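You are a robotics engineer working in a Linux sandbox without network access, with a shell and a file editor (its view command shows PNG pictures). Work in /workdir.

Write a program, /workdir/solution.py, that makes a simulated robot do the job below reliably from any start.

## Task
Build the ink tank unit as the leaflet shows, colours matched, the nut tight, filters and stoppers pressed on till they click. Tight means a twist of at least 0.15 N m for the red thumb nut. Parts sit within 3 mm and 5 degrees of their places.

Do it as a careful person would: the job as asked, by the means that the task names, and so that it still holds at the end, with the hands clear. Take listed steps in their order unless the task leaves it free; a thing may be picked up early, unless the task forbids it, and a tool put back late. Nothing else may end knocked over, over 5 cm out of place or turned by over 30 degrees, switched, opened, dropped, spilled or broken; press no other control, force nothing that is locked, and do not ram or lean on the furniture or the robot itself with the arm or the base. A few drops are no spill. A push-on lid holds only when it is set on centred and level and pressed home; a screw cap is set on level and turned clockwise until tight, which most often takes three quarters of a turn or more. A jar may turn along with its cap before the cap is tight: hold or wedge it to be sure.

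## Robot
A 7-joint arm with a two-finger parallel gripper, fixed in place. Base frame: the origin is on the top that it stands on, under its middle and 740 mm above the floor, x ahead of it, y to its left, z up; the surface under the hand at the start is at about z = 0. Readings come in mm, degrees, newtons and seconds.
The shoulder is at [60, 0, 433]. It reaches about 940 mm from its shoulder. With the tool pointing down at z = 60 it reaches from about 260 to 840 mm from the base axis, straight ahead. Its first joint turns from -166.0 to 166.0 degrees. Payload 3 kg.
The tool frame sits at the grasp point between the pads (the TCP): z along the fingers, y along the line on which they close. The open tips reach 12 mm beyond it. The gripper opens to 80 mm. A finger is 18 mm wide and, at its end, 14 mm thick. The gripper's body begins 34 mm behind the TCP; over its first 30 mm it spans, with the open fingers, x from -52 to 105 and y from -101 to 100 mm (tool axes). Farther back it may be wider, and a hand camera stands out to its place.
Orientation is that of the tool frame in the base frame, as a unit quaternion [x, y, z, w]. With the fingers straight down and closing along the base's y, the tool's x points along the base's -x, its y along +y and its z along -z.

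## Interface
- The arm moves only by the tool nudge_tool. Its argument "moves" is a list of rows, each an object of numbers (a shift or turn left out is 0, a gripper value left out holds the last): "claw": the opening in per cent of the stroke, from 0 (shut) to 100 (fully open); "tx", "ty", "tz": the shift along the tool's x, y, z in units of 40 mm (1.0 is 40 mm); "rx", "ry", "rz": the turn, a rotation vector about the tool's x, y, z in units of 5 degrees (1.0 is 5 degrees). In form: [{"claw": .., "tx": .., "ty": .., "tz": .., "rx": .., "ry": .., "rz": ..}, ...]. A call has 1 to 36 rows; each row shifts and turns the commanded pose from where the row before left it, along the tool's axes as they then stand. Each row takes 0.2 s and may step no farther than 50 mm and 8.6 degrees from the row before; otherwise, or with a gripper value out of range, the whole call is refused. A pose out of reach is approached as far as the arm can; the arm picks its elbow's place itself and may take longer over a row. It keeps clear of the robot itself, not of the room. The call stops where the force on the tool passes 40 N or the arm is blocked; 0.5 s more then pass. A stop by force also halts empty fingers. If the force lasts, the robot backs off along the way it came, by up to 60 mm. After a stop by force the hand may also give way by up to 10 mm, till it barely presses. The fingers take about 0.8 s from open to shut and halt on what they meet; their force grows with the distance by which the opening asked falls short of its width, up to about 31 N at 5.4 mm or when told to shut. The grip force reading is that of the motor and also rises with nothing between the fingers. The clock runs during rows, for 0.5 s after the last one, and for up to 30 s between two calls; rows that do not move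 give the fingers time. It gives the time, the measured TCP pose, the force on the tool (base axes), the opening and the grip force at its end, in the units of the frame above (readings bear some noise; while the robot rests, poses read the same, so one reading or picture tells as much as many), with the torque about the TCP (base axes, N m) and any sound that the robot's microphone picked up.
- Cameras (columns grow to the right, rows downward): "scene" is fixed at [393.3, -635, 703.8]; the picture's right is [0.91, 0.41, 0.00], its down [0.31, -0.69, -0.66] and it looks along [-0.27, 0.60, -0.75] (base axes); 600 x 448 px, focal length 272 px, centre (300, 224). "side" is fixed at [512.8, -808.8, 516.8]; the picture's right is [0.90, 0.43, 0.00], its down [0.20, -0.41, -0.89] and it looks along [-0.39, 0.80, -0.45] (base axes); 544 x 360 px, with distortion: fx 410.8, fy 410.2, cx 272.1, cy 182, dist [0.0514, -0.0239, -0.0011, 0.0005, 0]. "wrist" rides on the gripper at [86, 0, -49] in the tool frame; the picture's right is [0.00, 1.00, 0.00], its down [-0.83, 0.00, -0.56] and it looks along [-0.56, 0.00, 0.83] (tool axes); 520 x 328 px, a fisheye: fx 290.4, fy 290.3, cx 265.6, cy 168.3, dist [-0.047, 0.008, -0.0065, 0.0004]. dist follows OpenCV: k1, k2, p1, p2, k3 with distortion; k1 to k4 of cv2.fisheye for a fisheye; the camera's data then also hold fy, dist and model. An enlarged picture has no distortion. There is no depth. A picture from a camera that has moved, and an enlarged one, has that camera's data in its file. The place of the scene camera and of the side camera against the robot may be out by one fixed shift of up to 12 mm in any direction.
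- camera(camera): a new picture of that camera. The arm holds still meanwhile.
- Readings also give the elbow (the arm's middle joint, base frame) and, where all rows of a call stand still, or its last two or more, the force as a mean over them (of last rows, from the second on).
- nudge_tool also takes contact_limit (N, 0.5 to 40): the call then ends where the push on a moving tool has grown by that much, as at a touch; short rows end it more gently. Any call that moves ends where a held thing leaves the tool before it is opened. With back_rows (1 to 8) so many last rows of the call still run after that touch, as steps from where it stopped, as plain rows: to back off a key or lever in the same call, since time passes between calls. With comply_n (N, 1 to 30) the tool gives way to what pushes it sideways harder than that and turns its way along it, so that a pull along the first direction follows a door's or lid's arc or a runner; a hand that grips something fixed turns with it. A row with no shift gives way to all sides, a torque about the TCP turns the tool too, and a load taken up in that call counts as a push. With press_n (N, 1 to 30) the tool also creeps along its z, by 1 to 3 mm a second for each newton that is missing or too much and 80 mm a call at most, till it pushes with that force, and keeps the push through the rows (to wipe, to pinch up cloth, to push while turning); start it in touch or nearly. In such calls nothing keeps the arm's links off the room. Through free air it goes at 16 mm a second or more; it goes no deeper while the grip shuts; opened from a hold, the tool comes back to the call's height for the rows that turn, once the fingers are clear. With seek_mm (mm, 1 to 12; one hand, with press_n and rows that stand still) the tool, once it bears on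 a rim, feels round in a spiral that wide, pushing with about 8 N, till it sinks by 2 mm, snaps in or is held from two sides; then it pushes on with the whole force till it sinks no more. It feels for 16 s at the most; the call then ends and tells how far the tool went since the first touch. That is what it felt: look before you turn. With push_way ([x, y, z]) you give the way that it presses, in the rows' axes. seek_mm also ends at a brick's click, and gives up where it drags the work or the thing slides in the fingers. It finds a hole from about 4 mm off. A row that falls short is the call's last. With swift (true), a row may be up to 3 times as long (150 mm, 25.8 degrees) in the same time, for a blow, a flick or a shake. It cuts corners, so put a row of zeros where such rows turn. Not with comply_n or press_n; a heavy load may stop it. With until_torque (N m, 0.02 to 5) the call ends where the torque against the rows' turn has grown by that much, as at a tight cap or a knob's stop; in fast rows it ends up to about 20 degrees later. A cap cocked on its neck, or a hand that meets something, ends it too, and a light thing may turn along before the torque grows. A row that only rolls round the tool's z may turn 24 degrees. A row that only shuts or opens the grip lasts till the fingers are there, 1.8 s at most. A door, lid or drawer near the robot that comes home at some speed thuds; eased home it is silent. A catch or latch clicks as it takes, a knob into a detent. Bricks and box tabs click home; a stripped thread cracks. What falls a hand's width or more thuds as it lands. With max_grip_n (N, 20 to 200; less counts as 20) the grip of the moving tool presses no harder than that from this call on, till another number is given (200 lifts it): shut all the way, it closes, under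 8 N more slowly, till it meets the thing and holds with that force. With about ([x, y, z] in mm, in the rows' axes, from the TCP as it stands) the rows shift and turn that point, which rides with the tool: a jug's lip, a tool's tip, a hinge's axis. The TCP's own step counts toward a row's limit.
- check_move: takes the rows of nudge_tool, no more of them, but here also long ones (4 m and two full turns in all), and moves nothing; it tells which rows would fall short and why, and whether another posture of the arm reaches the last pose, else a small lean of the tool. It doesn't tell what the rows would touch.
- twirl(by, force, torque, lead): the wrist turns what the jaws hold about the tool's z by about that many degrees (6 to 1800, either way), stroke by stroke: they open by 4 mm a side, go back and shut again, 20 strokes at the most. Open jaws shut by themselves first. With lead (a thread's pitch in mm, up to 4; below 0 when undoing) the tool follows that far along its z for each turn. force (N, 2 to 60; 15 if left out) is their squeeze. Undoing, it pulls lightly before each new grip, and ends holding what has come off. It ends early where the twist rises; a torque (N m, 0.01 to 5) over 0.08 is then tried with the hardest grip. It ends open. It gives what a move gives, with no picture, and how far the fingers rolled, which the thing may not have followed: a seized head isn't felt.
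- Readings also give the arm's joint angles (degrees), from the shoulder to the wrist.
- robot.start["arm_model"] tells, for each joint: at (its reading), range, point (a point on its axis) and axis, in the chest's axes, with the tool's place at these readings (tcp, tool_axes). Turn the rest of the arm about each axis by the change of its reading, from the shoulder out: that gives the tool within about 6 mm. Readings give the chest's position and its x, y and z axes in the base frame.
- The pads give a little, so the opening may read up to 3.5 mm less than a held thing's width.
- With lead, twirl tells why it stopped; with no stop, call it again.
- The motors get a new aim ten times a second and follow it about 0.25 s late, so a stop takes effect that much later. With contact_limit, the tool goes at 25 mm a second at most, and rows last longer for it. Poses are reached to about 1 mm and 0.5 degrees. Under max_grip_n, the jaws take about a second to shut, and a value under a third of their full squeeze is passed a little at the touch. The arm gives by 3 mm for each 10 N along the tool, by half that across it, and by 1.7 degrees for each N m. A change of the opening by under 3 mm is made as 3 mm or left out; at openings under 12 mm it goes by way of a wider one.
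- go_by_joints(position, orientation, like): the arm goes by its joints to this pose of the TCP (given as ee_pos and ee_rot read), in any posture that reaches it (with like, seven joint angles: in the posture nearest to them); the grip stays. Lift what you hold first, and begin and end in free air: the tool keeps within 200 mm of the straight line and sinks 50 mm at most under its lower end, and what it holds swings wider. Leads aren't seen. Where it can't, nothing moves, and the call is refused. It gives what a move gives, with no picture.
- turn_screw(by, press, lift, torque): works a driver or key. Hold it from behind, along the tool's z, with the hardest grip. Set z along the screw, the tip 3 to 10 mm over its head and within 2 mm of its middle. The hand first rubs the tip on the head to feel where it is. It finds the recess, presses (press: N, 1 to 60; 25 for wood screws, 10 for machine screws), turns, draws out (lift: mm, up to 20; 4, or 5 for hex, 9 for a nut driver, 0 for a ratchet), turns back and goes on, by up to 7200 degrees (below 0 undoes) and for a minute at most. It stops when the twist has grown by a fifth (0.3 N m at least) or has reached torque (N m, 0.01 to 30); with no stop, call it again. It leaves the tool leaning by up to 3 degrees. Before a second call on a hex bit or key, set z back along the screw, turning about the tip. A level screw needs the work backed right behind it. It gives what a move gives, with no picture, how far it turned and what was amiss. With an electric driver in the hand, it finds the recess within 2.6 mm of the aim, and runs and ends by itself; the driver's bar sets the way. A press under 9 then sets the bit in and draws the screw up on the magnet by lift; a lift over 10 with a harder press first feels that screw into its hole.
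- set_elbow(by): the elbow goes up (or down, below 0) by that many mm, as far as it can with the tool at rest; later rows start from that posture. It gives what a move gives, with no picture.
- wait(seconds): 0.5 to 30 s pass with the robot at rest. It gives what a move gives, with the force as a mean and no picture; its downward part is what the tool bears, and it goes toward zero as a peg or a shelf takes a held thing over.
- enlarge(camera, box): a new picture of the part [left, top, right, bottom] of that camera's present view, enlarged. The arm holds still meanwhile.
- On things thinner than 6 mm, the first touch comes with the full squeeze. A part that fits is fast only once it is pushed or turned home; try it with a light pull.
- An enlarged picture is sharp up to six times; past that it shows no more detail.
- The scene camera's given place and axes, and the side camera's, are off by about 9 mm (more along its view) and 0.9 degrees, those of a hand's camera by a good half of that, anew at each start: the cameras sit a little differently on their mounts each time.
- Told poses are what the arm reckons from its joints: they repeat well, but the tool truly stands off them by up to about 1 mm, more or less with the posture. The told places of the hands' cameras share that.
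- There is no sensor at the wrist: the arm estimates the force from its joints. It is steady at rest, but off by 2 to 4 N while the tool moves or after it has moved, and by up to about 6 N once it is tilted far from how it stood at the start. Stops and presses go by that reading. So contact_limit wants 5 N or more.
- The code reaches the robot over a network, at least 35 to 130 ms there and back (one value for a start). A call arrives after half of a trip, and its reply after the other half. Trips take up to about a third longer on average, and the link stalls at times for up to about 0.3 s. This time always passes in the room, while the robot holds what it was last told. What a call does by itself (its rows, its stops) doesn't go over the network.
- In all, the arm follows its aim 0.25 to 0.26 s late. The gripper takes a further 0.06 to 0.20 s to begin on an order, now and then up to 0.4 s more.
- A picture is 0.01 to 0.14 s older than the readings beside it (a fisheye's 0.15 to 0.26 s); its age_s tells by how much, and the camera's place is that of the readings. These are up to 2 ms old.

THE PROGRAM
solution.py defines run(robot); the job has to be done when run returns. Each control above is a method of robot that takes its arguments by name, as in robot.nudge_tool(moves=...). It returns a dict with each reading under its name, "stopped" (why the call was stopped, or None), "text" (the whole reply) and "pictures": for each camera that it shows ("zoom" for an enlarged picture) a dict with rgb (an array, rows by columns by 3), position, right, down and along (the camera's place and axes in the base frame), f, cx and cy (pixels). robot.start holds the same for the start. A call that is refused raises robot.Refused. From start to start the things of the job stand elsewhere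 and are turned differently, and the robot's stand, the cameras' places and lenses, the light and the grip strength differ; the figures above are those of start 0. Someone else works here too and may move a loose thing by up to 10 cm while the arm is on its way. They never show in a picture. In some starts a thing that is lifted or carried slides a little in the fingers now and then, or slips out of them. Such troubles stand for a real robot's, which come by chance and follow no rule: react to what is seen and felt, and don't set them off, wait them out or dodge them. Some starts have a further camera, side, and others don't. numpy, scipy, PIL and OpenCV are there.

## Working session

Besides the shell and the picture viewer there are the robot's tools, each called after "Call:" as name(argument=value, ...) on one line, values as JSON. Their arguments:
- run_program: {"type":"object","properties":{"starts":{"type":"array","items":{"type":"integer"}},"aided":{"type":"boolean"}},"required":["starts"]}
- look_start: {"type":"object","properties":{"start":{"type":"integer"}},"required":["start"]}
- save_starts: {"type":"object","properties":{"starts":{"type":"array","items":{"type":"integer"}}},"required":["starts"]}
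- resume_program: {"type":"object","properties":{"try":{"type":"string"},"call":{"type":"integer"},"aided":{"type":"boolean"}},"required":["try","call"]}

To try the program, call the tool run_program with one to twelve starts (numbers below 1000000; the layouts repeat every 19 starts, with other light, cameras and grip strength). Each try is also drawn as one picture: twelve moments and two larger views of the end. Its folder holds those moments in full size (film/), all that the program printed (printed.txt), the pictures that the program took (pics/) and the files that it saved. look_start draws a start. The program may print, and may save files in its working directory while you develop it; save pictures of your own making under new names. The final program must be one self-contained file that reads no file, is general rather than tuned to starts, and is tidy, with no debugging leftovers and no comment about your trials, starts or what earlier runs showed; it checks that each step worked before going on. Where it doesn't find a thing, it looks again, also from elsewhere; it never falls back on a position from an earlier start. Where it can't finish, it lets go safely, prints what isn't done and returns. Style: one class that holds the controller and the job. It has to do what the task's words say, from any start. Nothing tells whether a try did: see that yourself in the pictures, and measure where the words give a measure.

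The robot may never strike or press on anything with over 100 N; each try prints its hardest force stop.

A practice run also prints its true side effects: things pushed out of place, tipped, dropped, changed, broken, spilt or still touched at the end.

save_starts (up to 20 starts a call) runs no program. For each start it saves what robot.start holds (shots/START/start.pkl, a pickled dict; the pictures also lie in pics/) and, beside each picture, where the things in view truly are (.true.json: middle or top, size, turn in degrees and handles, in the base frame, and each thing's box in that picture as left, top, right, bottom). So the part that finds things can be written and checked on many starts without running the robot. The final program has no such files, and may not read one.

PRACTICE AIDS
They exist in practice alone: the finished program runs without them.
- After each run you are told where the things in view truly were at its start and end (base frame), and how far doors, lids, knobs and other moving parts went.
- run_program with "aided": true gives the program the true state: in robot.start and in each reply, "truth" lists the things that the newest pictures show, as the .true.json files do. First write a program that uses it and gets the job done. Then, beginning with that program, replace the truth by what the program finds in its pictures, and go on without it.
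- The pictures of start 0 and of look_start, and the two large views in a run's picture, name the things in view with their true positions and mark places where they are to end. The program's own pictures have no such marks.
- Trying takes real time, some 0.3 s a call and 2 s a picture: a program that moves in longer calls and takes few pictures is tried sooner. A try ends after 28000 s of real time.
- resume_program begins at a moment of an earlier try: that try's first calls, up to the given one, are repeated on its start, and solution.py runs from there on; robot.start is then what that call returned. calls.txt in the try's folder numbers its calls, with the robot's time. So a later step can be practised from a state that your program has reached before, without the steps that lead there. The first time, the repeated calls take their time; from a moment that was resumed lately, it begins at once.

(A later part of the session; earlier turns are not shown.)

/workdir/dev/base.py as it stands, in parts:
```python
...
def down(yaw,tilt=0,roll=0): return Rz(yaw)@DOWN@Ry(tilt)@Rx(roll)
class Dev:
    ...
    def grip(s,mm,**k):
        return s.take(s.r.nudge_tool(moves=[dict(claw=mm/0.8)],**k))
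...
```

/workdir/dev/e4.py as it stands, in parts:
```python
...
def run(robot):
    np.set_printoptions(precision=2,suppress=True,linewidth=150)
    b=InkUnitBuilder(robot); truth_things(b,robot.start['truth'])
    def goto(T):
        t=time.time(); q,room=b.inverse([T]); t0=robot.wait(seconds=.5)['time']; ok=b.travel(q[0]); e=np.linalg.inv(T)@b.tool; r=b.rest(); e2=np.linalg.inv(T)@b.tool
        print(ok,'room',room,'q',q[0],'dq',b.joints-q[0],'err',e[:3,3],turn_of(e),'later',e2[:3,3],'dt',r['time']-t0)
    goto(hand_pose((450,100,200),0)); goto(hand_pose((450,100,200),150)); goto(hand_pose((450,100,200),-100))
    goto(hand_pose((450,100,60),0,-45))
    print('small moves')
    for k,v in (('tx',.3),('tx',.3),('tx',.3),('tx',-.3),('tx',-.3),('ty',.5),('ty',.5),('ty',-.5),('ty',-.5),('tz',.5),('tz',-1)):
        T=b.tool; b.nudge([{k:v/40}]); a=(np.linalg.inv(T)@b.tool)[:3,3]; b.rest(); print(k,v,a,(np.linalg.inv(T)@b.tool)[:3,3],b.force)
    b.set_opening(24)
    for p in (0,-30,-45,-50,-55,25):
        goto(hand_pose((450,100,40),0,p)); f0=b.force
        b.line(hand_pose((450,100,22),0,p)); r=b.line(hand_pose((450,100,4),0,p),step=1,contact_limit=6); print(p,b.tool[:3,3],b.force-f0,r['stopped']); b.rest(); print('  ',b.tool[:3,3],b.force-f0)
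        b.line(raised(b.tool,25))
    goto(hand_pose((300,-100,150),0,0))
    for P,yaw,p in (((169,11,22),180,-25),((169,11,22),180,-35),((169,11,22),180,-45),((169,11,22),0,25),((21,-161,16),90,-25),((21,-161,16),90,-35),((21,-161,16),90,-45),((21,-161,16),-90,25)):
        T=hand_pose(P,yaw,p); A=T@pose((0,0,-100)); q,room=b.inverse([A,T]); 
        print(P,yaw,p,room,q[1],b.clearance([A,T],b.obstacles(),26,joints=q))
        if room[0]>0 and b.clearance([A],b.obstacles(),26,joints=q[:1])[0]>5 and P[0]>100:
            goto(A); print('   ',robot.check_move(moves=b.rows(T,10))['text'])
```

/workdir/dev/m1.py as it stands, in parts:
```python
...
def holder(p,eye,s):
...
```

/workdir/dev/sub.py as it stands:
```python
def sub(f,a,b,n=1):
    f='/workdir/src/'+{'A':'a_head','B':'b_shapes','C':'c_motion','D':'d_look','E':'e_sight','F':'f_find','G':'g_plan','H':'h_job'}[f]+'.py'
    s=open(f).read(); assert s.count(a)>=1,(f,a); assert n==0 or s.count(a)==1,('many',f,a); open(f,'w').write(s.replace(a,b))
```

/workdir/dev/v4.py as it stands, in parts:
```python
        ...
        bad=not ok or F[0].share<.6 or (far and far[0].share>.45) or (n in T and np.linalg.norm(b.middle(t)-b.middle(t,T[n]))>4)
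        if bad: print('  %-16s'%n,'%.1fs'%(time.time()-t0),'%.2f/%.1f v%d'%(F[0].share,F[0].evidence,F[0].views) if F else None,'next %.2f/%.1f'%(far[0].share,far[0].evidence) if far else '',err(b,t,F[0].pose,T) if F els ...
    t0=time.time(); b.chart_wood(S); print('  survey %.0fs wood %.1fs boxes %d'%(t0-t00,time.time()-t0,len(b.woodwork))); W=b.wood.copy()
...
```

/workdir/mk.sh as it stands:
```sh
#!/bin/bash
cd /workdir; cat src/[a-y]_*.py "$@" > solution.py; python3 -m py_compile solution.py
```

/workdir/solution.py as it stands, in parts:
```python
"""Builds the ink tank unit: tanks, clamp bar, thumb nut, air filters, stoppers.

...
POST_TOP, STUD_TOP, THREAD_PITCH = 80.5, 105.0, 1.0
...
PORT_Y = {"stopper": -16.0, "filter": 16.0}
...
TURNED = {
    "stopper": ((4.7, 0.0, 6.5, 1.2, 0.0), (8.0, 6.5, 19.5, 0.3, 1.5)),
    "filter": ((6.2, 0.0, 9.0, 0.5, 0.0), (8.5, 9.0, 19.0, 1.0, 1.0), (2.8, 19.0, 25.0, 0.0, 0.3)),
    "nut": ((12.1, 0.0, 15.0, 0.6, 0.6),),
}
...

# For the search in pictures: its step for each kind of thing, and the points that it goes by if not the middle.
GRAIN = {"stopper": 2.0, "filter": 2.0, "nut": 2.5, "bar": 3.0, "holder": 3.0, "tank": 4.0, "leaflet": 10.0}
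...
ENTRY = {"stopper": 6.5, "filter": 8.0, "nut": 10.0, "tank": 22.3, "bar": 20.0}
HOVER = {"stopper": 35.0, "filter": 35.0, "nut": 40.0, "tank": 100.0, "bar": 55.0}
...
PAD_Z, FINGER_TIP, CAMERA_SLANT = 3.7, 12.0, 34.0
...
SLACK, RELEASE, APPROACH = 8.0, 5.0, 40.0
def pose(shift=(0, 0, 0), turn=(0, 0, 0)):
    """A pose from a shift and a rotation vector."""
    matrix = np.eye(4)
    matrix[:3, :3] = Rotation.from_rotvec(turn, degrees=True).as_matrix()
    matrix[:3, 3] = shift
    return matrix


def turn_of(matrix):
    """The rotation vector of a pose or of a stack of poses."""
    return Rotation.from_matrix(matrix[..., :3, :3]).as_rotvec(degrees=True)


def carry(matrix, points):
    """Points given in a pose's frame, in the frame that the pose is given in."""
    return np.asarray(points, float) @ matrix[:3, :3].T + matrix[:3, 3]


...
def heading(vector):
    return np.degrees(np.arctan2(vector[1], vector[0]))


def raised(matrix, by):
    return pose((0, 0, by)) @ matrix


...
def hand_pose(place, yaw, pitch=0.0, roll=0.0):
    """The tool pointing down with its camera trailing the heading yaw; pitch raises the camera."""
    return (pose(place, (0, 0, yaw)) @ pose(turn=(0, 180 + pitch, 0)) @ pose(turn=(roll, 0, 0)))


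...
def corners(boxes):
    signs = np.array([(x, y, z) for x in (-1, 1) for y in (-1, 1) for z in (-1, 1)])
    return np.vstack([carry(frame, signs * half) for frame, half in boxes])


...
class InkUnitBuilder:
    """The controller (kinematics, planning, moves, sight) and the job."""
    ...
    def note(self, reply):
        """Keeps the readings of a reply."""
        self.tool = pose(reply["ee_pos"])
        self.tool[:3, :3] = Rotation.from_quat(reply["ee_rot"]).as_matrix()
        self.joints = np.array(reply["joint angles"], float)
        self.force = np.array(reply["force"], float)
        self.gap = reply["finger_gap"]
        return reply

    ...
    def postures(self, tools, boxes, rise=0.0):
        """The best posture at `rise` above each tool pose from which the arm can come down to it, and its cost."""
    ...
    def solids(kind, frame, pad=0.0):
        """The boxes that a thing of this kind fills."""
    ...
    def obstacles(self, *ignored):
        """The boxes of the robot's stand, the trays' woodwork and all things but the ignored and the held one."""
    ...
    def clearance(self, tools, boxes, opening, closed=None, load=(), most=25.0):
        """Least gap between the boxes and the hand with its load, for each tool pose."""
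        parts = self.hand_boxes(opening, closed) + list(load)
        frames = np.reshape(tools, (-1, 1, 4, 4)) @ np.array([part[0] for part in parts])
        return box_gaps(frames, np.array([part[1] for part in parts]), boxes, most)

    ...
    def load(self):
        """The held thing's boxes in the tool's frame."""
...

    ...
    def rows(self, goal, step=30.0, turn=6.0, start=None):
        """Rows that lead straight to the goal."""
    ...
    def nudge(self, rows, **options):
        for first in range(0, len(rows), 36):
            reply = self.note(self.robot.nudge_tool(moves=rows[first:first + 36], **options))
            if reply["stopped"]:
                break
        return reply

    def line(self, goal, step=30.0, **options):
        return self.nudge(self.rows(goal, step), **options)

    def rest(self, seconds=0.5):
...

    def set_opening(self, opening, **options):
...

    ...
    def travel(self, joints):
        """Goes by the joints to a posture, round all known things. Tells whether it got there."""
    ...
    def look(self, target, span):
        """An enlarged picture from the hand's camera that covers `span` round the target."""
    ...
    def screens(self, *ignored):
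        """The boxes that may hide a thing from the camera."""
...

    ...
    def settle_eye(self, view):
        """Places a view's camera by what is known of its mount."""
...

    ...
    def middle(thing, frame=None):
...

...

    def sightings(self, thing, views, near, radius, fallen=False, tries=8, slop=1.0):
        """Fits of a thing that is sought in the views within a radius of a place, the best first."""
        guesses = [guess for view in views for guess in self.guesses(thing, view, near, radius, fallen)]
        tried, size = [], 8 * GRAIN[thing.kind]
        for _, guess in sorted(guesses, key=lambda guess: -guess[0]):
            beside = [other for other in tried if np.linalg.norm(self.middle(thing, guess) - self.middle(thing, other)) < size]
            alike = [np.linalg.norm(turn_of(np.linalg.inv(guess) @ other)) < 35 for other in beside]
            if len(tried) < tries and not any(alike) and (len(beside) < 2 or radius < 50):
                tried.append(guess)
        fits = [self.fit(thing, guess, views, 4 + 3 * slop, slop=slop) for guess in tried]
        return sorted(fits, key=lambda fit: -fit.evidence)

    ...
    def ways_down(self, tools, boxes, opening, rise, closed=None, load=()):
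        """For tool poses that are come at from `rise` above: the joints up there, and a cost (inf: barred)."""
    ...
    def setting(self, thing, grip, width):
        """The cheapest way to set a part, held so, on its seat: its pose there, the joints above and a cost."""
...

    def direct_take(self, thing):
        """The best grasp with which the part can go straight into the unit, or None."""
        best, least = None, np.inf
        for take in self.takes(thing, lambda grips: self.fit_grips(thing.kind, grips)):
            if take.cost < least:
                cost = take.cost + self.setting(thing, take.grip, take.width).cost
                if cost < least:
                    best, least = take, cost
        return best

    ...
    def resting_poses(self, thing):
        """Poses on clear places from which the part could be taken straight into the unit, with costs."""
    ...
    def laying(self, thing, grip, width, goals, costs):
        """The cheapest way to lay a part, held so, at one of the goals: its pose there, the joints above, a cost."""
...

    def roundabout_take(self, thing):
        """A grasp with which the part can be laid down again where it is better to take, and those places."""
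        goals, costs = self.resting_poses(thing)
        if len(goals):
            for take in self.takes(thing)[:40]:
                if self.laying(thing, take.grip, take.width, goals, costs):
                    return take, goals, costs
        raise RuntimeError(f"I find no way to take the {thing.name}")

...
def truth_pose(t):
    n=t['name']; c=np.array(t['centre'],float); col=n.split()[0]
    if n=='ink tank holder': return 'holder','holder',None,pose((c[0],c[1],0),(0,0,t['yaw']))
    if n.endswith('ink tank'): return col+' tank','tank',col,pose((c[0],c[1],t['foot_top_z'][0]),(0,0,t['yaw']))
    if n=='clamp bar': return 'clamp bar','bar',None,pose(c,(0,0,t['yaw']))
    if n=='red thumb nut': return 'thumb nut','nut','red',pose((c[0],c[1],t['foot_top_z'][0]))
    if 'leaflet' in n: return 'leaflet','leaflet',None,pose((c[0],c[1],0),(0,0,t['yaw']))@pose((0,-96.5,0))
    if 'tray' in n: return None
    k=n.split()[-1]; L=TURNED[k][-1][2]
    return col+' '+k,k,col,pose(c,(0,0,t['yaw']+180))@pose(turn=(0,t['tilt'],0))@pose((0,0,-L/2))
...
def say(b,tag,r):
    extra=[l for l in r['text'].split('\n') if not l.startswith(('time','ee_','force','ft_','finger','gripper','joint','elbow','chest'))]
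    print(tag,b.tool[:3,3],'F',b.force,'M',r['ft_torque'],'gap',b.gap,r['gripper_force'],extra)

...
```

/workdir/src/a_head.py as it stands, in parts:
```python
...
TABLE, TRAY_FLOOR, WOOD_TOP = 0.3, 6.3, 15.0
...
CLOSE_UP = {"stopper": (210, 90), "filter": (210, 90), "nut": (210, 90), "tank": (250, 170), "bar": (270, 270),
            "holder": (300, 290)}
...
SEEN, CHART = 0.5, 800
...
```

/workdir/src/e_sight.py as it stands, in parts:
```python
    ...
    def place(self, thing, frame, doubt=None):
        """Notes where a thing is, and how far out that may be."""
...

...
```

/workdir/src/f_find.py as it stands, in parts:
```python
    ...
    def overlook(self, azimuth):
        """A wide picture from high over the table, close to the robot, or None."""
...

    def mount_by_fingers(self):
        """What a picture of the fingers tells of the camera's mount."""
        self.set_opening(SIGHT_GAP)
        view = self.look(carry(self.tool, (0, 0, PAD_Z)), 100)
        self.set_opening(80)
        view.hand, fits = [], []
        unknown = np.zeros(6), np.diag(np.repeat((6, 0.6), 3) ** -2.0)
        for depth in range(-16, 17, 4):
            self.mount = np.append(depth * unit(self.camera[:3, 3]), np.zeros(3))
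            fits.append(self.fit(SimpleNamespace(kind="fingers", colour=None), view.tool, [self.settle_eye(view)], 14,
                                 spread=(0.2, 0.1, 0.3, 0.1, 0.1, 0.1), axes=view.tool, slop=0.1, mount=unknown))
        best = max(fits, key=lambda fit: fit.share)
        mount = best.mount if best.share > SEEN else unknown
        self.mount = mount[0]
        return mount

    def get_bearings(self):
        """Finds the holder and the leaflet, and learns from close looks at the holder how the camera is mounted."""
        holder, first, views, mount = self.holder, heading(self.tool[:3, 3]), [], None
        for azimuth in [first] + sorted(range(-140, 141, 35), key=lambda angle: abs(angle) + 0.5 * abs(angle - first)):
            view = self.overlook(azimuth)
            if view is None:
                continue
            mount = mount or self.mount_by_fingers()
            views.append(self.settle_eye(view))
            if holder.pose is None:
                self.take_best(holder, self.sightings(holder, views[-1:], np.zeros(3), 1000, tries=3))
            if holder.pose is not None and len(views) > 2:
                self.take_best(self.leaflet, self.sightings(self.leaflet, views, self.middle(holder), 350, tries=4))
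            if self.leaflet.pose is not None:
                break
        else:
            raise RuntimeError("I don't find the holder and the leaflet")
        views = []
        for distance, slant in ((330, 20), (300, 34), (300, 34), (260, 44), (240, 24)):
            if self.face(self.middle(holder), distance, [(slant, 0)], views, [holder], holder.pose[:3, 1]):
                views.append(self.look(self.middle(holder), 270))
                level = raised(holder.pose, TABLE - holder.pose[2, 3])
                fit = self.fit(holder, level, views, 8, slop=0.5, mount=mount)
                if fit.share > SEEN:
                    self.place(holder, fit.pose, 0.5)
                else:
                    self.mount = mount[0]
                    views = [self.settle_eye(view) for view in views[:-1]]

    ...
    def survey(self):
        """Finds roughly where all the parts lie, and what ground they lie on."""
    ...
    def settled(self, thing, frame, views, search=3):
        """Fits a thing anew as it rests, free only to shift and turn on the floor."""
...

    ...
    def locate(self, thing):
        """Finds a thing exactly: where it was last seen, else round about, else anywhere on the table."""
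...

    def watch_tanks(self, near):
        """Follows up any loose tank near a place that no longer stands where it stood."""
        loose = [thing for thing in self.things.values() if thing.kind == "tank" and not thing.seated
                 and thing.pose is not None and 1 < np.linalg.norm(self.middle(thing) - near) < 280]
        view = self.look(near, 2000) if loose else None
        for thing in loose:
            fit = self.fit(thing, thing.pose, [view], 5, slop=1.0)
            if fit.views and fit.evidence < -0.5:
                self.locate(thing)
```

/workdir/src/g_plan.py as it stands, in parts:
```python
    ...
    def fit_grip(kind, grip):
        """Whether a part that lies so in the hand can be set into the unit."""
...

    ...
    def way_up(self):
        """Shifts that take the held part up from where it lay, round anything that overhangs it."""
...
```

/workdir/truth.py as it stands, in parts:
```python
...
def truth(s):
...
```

```bash
cd /workdir && python3 - <<'E'
import sys; sys.path.insert(0,'/workdir/dev')
from sub import sub
sub('G','''        return np.concatenate([goals, spare]), np.concatenate([costs, np.full(len(spare), 40.0)])''','''        goals, costs = np.concatenate([goals, spare]), np.concatenate([costs, np.full(len(spare), 40.0)])
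        return goals, costs + np.linalg.norm(goals[:, :2, 3] - self.middle(thing)[:2], axis=1) / 150''')
sub('A','''
# The hand, in''','''
# Pushes in newtons, and the nut's twist in newton metres.
TOUCH, TIGHT = 7.0, 0.25
PRESS = {"stopper": 28.0, "filter": 28.0, "nut": 6.0, "tank": 12.0, "bar": 10.0}

# The hand, in''')
E
cat > src/h_job.py <<'E'

    # ------------------------------------------------------------------ handling

    def lower(self, goal, slow):
        """Goes down to the goal, the last `slow` mm gently, and stops at a touch. Gives the height that is left."""
        above = raised(goal, min(slow, self.tool[2, 3] - goal[2, 3]))
        self.nudge(self.rows(above, 5.0) + self.rows(goal, 1.5, start=above), contact_limit=TOUCH)
        return self.tool[2, 3] - goal[2, 3]

    def press(self, force, **options):
        """Pushes straight down."""
        return self.nudge([{}] * 10, press_n=force, push_way=(-self.tool[2, :3]).tolist(), **options)

    def check_hold(self):
        if self.gap < self.held.width - 5:
            raise RuntimeError(f"the {self.held.name} slipped out of the fingers")

    def let_go(self, slack, rise):
        """Opens the fingers a little, notes where the part stays and goes up."""
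        thing, self.held = self.held, None
        self.place(thing, self.tool @ thing.grip, 2.0)
        self.set_opening(min(thing.width + slack, 80))
        self.line(raised(self.tool, rise), 10.0)

    def pick(self, thing, take):
        """Takes a part, after a last look at it from just above, and lifts it."""
        self.set_opening(take.opening)
        self.go(take.joints)
        fit = self.settled(thing, thing.pose, [self.look(self.middle(thing), CLOSE_UP[thing.kind][1])])
        change = fit.pose @ np.linalg.inv(thing.pose)
        if fit.views and (fit.share < SEEN - 0.1 or np.linalg.norm(turn_of(change)) > 8
                          or np.linalg.norm(self.middle(thing, fit.pose) - self.middle(thing)) > 3.5):
            raise RuntimeError(f"the {thing.name} is no longer where it was")
        self.place(thing, fit.pose)
        goal = change @ take.tool
        self.line(raised(goal, self.tool[2, 3] - goal[2, 3]))
        if self.lower(goal, 4.0) > 3.0:
            raise RuntimeError(f"something was in the way of the fingers at the {thing.name}")
        self.held, thing.grip, thing.width = thing, np.linalg.inv(self.tool) @ goal @ take.grip, take.width
        thing.grip[1, 3] -= self.middle(thing, thing.grip)[1]
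        self.set_opening(0)
        self.rest()
        if not -4.0 < self.gap - take.width < 1.5:
            self.let_go(SLACK, 0)
            raise RuntimeError(f"the fingers didn't get a good hold of the {thing.name}")
        start = self.tool
        for shift in self.way_up():
            self.line(pose(shift) @ start, 10.0)
        self.check_hold()

    def check_grip(self):
        """Sees how the part lies in the fingers."""
        thing = self.held
        self.check_hold()
        frame = self.tool @ thing.grip
        view = self.look(self.middle(thing, frame), {"tank": 130, "bar": 200}.get(thing.kind, 45))
        pads, fits = self.tool @ pose((0, 0, PAD_Z)), []
        for turn in (0, 10, -10, 22, -22, 40, -40):
            guess = pads @ pose(turn=(0, turn, 0)) @ np.linalg.inv(pads) @ frame
            fits.append(self.fit(thing, guess, [view], 8 if turn else 4, (1.2, 0.3, 1.2, 1, 6, 1), pads, slop=0.1))
            if fits[0].share > SEEN + 0.2:
                break
        best = max(fits, key=lambda fit: fit.evidence)
        if best.share < SEEN - 0.1:
            raise RuntimeError(f"I can't make out how the {thing.name} lies in the fingers")
        thing.grip = np.linalg.inv(self.tool) @ best.pose

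    def lay_down(self):
        """Lays the held part on a clear place, so that it is well to take again."""
        thing = self.held
        plan = self.laying(thing, thing.grip, thing.width, self.resting_poses(thing, thing.pose))
        if plan is None:
            raise RuntimeError(f"I find no place to lay the {thing.name} down")
        self.go(plan.joints)
        self.check_hold()
        self.lower(raised(plan.goal @ np.linalg.inv(thing.grip), -4.0), 14.0)
        self.let_go(SLACK, APPROACH)

    # ------------------------------------------------------------------ assembling

    def sight_unit(self, thing):
        """Renews from here where the unit stands, and the tank on which a part is to sit. Gives the picture."""
        view = self.look(self.seat(thing)[:3, 3], 160)
        fit = self.fit(self.holder, self.holder.pose, [view], 5, (3, 3, 0.4, 0.05, 0.05, 1), slop=0.05)
        if fit.share < SEEN - 0.1:
            self.holder.doubt = 5.0
            raise RuntimeError("the unit is no longer where it was")
        self.place(self.holder, fit.pose)
        if thing.kind in PORT_Y:
            tank = self.things[f"{thing.colour} tank"]
            fit = self.fit(tank, tank.pose, [view], 1, (0.5, 0.5, 0.2, 0.2, 0.2, 0.7), slop=0.05)
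            if fit.share > SEEN:
                self.place(tank, fit.pose)
        return view

    def set_on(self, thing):
        """Brings the held part over its seat, sights it in and feels it into place. Gives the height that is left."""
        for _ in range(3):
            plan = self.setting(thing, thing.grip, thing.width)
            if plan.cost == np.inf or not self.fit_grip(thing.kind, thing.grip):
                raise RuntimeError(f"the {thing.name} can't be set in as it is held")
            self.go(plan.joints)
            planned = self.seat(thing) @ plan.spin @ np.linalg.inv(thing.grip)
            self.check_grip()
            self.sight_unit(thing)
            goal = self.seat(thing) @ plan.spin @ np.linalg.inv(thing.grip)
            change = np.linalg.inv(planned) @ goal
            if np.linalg.norm(change[:3, 3]) < 3 and np.linalg.norm(turn_of(change)) < 3:
                break
        self.line(raised(goal, self.tool[2, 3] - goal[2, 3]))
        entry = ENTRY[thing.kind]
        left = self.lower(raised(goal, entry - 2), 6.0) + entry - 2
        if left < entry - 1.5:
            left = self.lower(raised(goal, plan.short or -1.0), 6.0) + (plan.short or -1.0)
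        self.check_hold()
        if left > {"nut": 8.0}.get(thing.kind, plan.short + 1.5):
            self.press(8.0 if plan.short else PRESS[thing.kind], seek_mm=3 if thing.kind in TURNED else 4)
            self.check_hold()
        return self.tool[2, 3] - goal[2, 3]

    def tighten(self):
        """Runs the nut down the stud till the twist is reached."""
        for _ in range(6):
            reply = self.note(self.robot.twirl(by=1080, torque=TIGHT, lead=THREAD_PITCH))
            if "rose to the torque" in reply["text"]:
                return
        raise RuntimeError("the nut doesn't get tight")

    def height_on_seat(self, thing):
        """How far above its seat a part stands, as seen from here, or None if it doesn't stand there."""
        view, seat = self.sight_unit(thing), self.seat(thing)
        if thing.kind in TURNED:
            view = self.look(self.middle(thing, seat), 70)
        tilt = 3 if thing.kind in TURNED else 1
        fit = max((self.fit(thing, raised(seat, height), [view], 2, (0.5, 0.5, 3, tilt, tilt, 1), slop=0.2)
                   for height in (0, 3, 6, 9)), key=lambda fit: fit.evidence)
        offset = np.linalg.inv(seat) @ fit.pose
        if fit.share < SEEN or np.linalg.norm(self.middle(thing, offset)[:2]) > 2.5 or offset[2, 2] < 0.985:
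            return None
        self.place(thing, raised(seat, offset[2, 3]), 0.3)
        return offset[2, 3]

    def press_home(self, thing):
        """Presses on a part's top with the shut fingers."""
        top = carry(thing.pose, (0, 0, TURNED[thing.kind][-1][2]))
        tools = np.array([hand_pose(top + (0, 0, FINGER_TIP - 5), yaw) for yaw in range(0, 360, 15)])
        joints, costs = self.ways_down(tools, self.obstacles(thing), 0.0, HOVER[thing.kind])
        if costs.min() == np.inf:
            raise RuntimeError(f"I find no way to press on the {thing.name}")
        self.set_opening(0)
        self.go(joints[costs.argmin()])
        self.lower(tools[costs.argmin()], 9.0)
        self.press(30.0)
        self.line(raised(self.tool, HOVER[thing.kind]), 10.0)
        self.set_opening(40)

    def install(self, thing):
        """Sets the held part into the unit, makes it fast and checks that it sits."""
        for _ in range(3):
            left = self.set_on(thing)
            if left < {"tank": 3.0, "bar": 3.0}.get(thing.kind, ENTRY[thing.kind] - 1.5):
                break
            self.line(raised(self.tool, HOVER[thing.kind] - left), 10.0)
        else:
            raise RuntimeError(f"the {thing.name} doesn't go in")
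        if thing.kind == "nut":
            self.tighten()
        self.let_go(RELEASE if thing.kind in PORT_Y else SLACK, HOVER[thing.kind] if thing.kind in PORT_Y else 45)
        height = self.height_on_seat(thing)
        for _ in range(2):
            if thing.kind in PORT_Y and height is not None and height > 1.2:
                self.press_home(thing)
                height = self.height_on_seat(thing)
        if height is None or height > 2.0:
            raise RuntimeError(f"the {thing.name} doesn't sit as it should")
        self.place(thing, self.seat(thing), 0.3)
        thing.seated = True

    # ------------------------------------------------------------------ the job

    def work_on(self, thing):
        """One go at a part: finds it, takes it, and builds it in or lays it down better."""
        if self.holder.doubt > 1:
            self.locate(self.holder)
        self.locate(thing)
        self.watch_tanks(self.middle(thing))
        take = self.direct_take(thing)
        self.pick(thing, take or self.roundabout_take(thing))
        if take:
            self.install(thing)
        else:
            self.lay_down()

    def recover(self):
        """Gets the hand up and empty after something went wrong."""
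        self.rest()
        if self.held and self.gap < self.held.width - 5:
            lost, self.held = self.held, None
            fallen = self.tool @ lost.grip
            self.place(lost, raised(fallen, TABLE - corners(self.solids(lost.kind, fallen))[:, 2].min()), 5.0)
        for rise in (60, 40, 20, 10):
            tools = np.array([raised(self.tool, height) for height in np.linspace(0, rise, 7)])
            gaps = self.clearance(tools, self.screens(), self.gap, load=self.load())
            if gaps.min() >= min(gaps[0], 2) - 1:
                self.line(tools[-1], 10.0)
                break
        if self.held:
            if self.holder.doubt > 1:
                self.locate(self.holder)
            self.lay_down()

    def build_in(self, kind):
        """Builds in all the parts of one kind."""
        waiting = [thing for thing in self.things.values() if thing.kind == kind and not thing.seated]
        for _ in range(6 + 3 * len(waiting)):
            thing = waiting[0]
            try:
                self.work_on(thing)
            except (RuntimeError, self.robot.Refused) as trouble:
                print(f"Trying again: {trouble}.")
                waiting.append(waiting.pop(0))
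                self.recover()
            if thing.seated:
                waiting.remove(thing)
            if not waiting:
                return
        raise RuntimeError(f"I can't build in the {waiting[0].name}")

    def stand_clear(self):
        """Lets go of anything held where it can do no harm, and takes the hand away."""
        try:
            self.recover()
        except (RuntimeError, self.robot.Refused):
            if self.held:
                self.lower(raised(self.tool, -self.tool[2, 3]), 30.0)
                self.let_go(SLACK, APPROACH)
        joints, costs = self.postures(self.lookout(heading(self.tool[:3, 3]))[None], self.obstacles())
        if costs[0] < np.inf:
            self.travel(joints[0])

    def build(self):
        try:
            self.get_bearings()
            self.survey()
            for kind in ("tank", "bar", "nut", "filter", "stopper"):
                self.build_in(kind)
            print("The ink tank unit is built.")
        except (RuntimeError, self.robot.Refused) as trouble:
            missing = [thing.name for thing in self.things.values() if thing.kind in ENTRY and not thing.seated]
            print(f"Stopped: {trouble}. Not done: {', '.join(missing)}.")
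        self.stand_clear()


def run(robot):
    InkUnitBuilder(robot).build()
E
python3 - <<'E'
import sys; sys.path.insert(0,'/workdir/dev')
from sub import sub
sub('F','''    def overlook(self, azimuth):
        """A wide picture from high over the table, close to the robot, or None."""
        joints, costs = self.postures((pose(turn=(0, 0, azimuth)) @ hand_pose((380, 0, 390), 0, 14))[None], self.obstacles())
        if costs[0] < np.inf and self.travel(joints[0]):
            return self.look(carry(self.tool @ self.camera, (0, 0, 500)), 2000)
        return None
''','''    def go_high(self, azimuth):
        """Takes the hand high over the table, close to the robot. Tells whether it got there."""
        joints, costs = self.postures((pose(turn=(0, 0, azimuth)) @ hand_pose((380, 0, 390), 0, 14))[None], self.obstacles())
        return costs[0] < np.inf and self.travel(joints[0])
''')
sub('F','''            view = self.overlook(azimuth)
            if view is None:
                continue
            mount = mount or self.mount_by_fingers()
            views.append(self.settle_eye(view))
''','''            if not self.go_high(azimuth):
                continue
            mount = mount or self.mount_by_fingers()
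            views.append(self.look(carry(self.tool @ self.camera, (0, 0, 500)), 2000))
''')
sub('H','''        joints, costs = self.postures(self.lookout(heading(self.tool[:3, 3]))[None], self.obstacles())
        if costs[0] < np.inf:
            self.travel(joints[0])
''','''        self.go_high(heading(self.tool[:3, 3]))
''')
E
cat > dev/log.py <<'E'


# ---- practice harness
import time,pickle,copy,sys,traceback
np.set_printoptions(precision=1,suppress=True,linewidth=200)
LOG=open('log.txt','w'); FITS=[]; VIEWS=[]; CUR={}
def log(*a): print(*a,file=LOG,flush=True)
class Spy:
    def __init__(s,r): s.r=r; s.n=0; s.truth={}; s.t=0
    def __getattr__(s,k):
        a=getattr(s.r,k)
        if k in('start','Refused'): return a
        def call(**kw):
            s.n+=1
            try: r=a(**kw)
            except s.r.Refused as e: log('   #%d'%s.n,k,'REFUSED',e); raise
            s.t=r.get('time',s.t)
            for t in r.get('truth',[]) or []: s.truth[t['name']]=t
            if k=='enlarge': s.rgb=r['pictures']['zoom']['rgb']; return r
            extra=[l for l in r['text'].split('\n') if l.strip() and not l.startswith(('time','ee_','force:','ft_','finger','gripper_','joint a','elbow','chest','truth'))]
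            opts={q:v for q,v in kw.items() if q in('contact_limit','press_n','seek_mm','by')}
            if opts or r['stopped'] or 'sound' in r['text'] or 'heard' in r['text'] or (k=='nudge_tool' and kw['moves'][0].get('claw')==0):
                log('   #%d'%s.n,k,opts,np.array(r['ee_pos']),'F',np.array(r['force']),'gap',r['finger_gap'],' | '.join(extra)[:330])
            return r
        return call
def wrap(name,after=None,before=None):
    f=getattr(InkUnitBuilder,name)
    def g(self,*a,**k):
        if before: before(self,*a,**k)
        t0=time.process_time(); old=CUR.get('in'); CUR['in']=name if name not in('fit','sightings','settled','look') else old
        try: r=f(self,*a,**k)
        finally: CUR['in']=old
        CUR['dt']=time.process_time()-t0
        if after: after(self,r,*a,**k)
        return r
    setattr(InkUnitBuilder,name,g)
def state(b): return copy.deepcopy(dict(things=b.things,held=b.held and b.held.name,mount=b.mount,tool=b.tool,joints=b.joints,gap=b.gap,known_ground=b.known_ground))
def terr(b,t,P):
    n={'holder':'ink tank holder','thumb nut':'red thumb nut'}.get(t.name,t.name.replace(' tank',' ink tank').replace(' filter',' air filter'))
    u=b.robot.truth.get(n)
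    if not u or t.kind=='leaflet': return ''
    c=carry(P,(0,0,{'tank':41.5,'bar':0,'holder':52.5}.get(t.kind) if t.kind not in TURNED else TURNED[t.kind][-1][2]/2))
    return 'err %s'%(c-u['centre'])
def after_look(b,v,*a):
    v.id=len(VIEWS); VIEWS.append(dict(png=cv2.imencode('.jpg',b.robot.rgb,[1,98,cv2.IMWRITE_JPEG_SAMPLING_FACTOR,cv2.IMWRITE_JPEG_SAMPLING_FACTOR_444])[1],told=v.told,tool=v.tool,hand=v.hand,f=v.f,centre=v.centre,tag=CUR.get('in')))
wrap('look',after_look)
def after_fit(b,r,t,guess,views,*a,**k):
    if CUR.get('s') or t.kind=='fingers': return
    FITS.append(dict(name=t.name,views=[v.id for v in views],guess=guess,pose=r.pose,args=a,kw=k,state=state(b),tag=CUR.get('in'),fn='fit'))
    d=r.pose@np.linalg.inv(guess)
    log('  fit%d'%(len(FITS)-1),CUR.get('in'),t.name,'share %.2f ev %.1f'%(r.share,r.evidence),'moved',b.middle(t,r.pose)-b.middle(t,guess),turn_of(d),terr(b,t,r.pose))
wrap('fit',after_fit)
def after_s(b,F,t,views,*a,**k):
    CUR['s']=0; FITS.append(dict(name=t.name,views=[v.id for v in views],pose=F[0].pose if F else None,args=a,kw=k,state=state(b),tag=CUR.get('in'),fn='sightings'))
    log('  sight%d'%(len(FITS)-1),CUR.get('in'),t.name,['%.2f/%.1f'%(f.share,f.evidence) for f in F[:3]],*([b.middle(t,F[0].pose),'axis',F[0].pose[:3,2],terr(b,t,F[0].pose)] if F else []),'%.1fs'%CUR['dt'])
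wrap('sightings',after_s,lambda *a,**k:CUR.update(s=1))
for n in('get_bearings','survey','examine','locate','check_grip','sight_unit','watch_tanks','press_home'): wrap(n)
wrap('mount_by_fingers',lambda b,r:log('fingers',r[0]))
wrap('work_on',None,lambda b,t:log('== %s call %d t %.0f cpu %.0f'%(t.name,b.robot.n,b.robot.t,time.process_time())))
def after_take(b,r,t):
    FITS.append(dict(name=t.name,state=state(b),woodwork=b.woodwork,fn='take'))
    log('  take%d'%(len(FITS)-1),None if r is None else 'cost %.1f w %.0f tool z %s at %s part in hand %s'%(r.cost,r.width,r.tool[:3,2].round(2).tolist(),r.tool[:3,3],r.grip[:3,3]),'%.1fs'%CUR['dt'])
wrap('direct_take',after_take); wrap('roundabout_take',after_take); wrap('pick')
wrap('set_on',lambda b,r,t:log('  set_on left %.1f'%r)); wrap('lower',lambda b,r,*a:log('  lower left %.1f'%r))
wrap('height_on_seat',lambda b,r,t:log('  height',r))
wrap('lay_down',lambda b,r:log('  laid'))
wrap('route',lambda b,r,j:r is None and log('  NO ROUTE',b.joints,j))
wrap('recover',None,lambda b:log('  RECOVER',sys.exc_info()[1]))
def run(robot):
    b=InkUnitBuilder(Spy(robot))
    try: b.build()
    finally:
        log('end t %.0f cpu %.0f calls %d'%(b.robot.t,time.process_time(),b.robot.n))
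        pickle.dump((VIEWS,FITS,robot.start),open('fits.pkl','wb'))
E
./mk.sh dev/log.py && wc -l solution.py
```

```text
1543 solution.py
```

Call:
run_program(starts=[4], aided=true)

```text
start 4: the program ran to its end; ended at 1189 s after 669 calls; force stops 0; side effects: none; picture: runs/017_start4/film.png
truly, at the start (base frame, mm): ink tank holder middle [400.0, 266.0, 53.0], turned 0.0 degrees; cyan ink tank middle [210.0, 269.0, 48.0], turned 0.0 degrees; magenta ink tank middle [436.0, 374.0, 42.0], turned -108.0 degrees; yellow ink tank middle [210.0, 195.0, 48.0], turned 0.0 degrees; black ink tank middle [332.0, 382.0, 42.0], turned -172.0 degrees; clamp bar middle [90.0, 286.0, 19.0], turned 90.0 degrees; cyan stopper middle [746.0, 249.0, 14.0], turned 91.0 degrees; cyan air filter middle [738.0, 297.0, 15.0], turned -107.0 degrees; magenta stopper middle [603.0, 75.0, 8.0], turned 118.0 degrees; magenta air filter middle [750.0, 384.0, 15.0], turned 86.0 degrees; yellow stopper middle [684.0, 179.0, 14.0], turned -147.0 degrees; yellow air filter middle [409.0, 448.0, 9.0], turned 60.0 degrees; black stopper middle [689.0, 235.0, 14.0], turned -86.0 degrees; black air filter middle [714.0, 343.0, 15.0], turned -12.0 degrees; red thumb nut middle [638.0, 298.0, 14.0], turned 140.0 degrees; ink unit leaflet middle [400.0, 586.0, 133.0], turned 0.0 degrees
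truly, at the end (base frame, mm): ink tank holder middle [399.0, 265.0, 53.0], turned 0.0 degrees; cyan ink tank middle [321.0, 265.0, 51.0], turned 0.0 degrees; magenta ink tank middle [367.0, 265.0, 51.0], turned 0.0 degrees; yellow ink tank middle [432.0, 265.0, 51.0], turned 1.0 degrees; black ink tank middle [478.0, 265.0, 51.0], turned 0.0 degrees; clamp bar middle [399.0, 265.0, 90.0], turned -180.0 degrees; cyan stopper middle [321.0, 249.0, 96.0], turned -90.0 degrees; cyan air filter middle [321.0, 281.0, 98.0], turned 103.0 degrees; magenta stopper middle [368.0, 249.0, 97.0], turned -99.0 degrees; magenta air filter middle [367.0, 281.0, 98.0], turned 91.0 degrees; yellow stopper middle [432.0, 249.0, 96.0], turned -57.0 degrees; yellow air filter middle [431.0, 281.0, 99.0], turned 79.0 degrees; black stopper middle [478.0, 249.0, 96.0], turned 102.0 degrees; black air filter middle [478.0, 281.0, 98.0], turned 71.0 degrees; red thumb nut middle [399.0, 265.0, 102.0], turned -168.0 degrees
Trying again: the thumb nut is no longer where it was.
Trying again: the thumb nut is no longer where it was.
Trying again: the thumb nut is no longer where it was.
The ink tank unit is built.
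```

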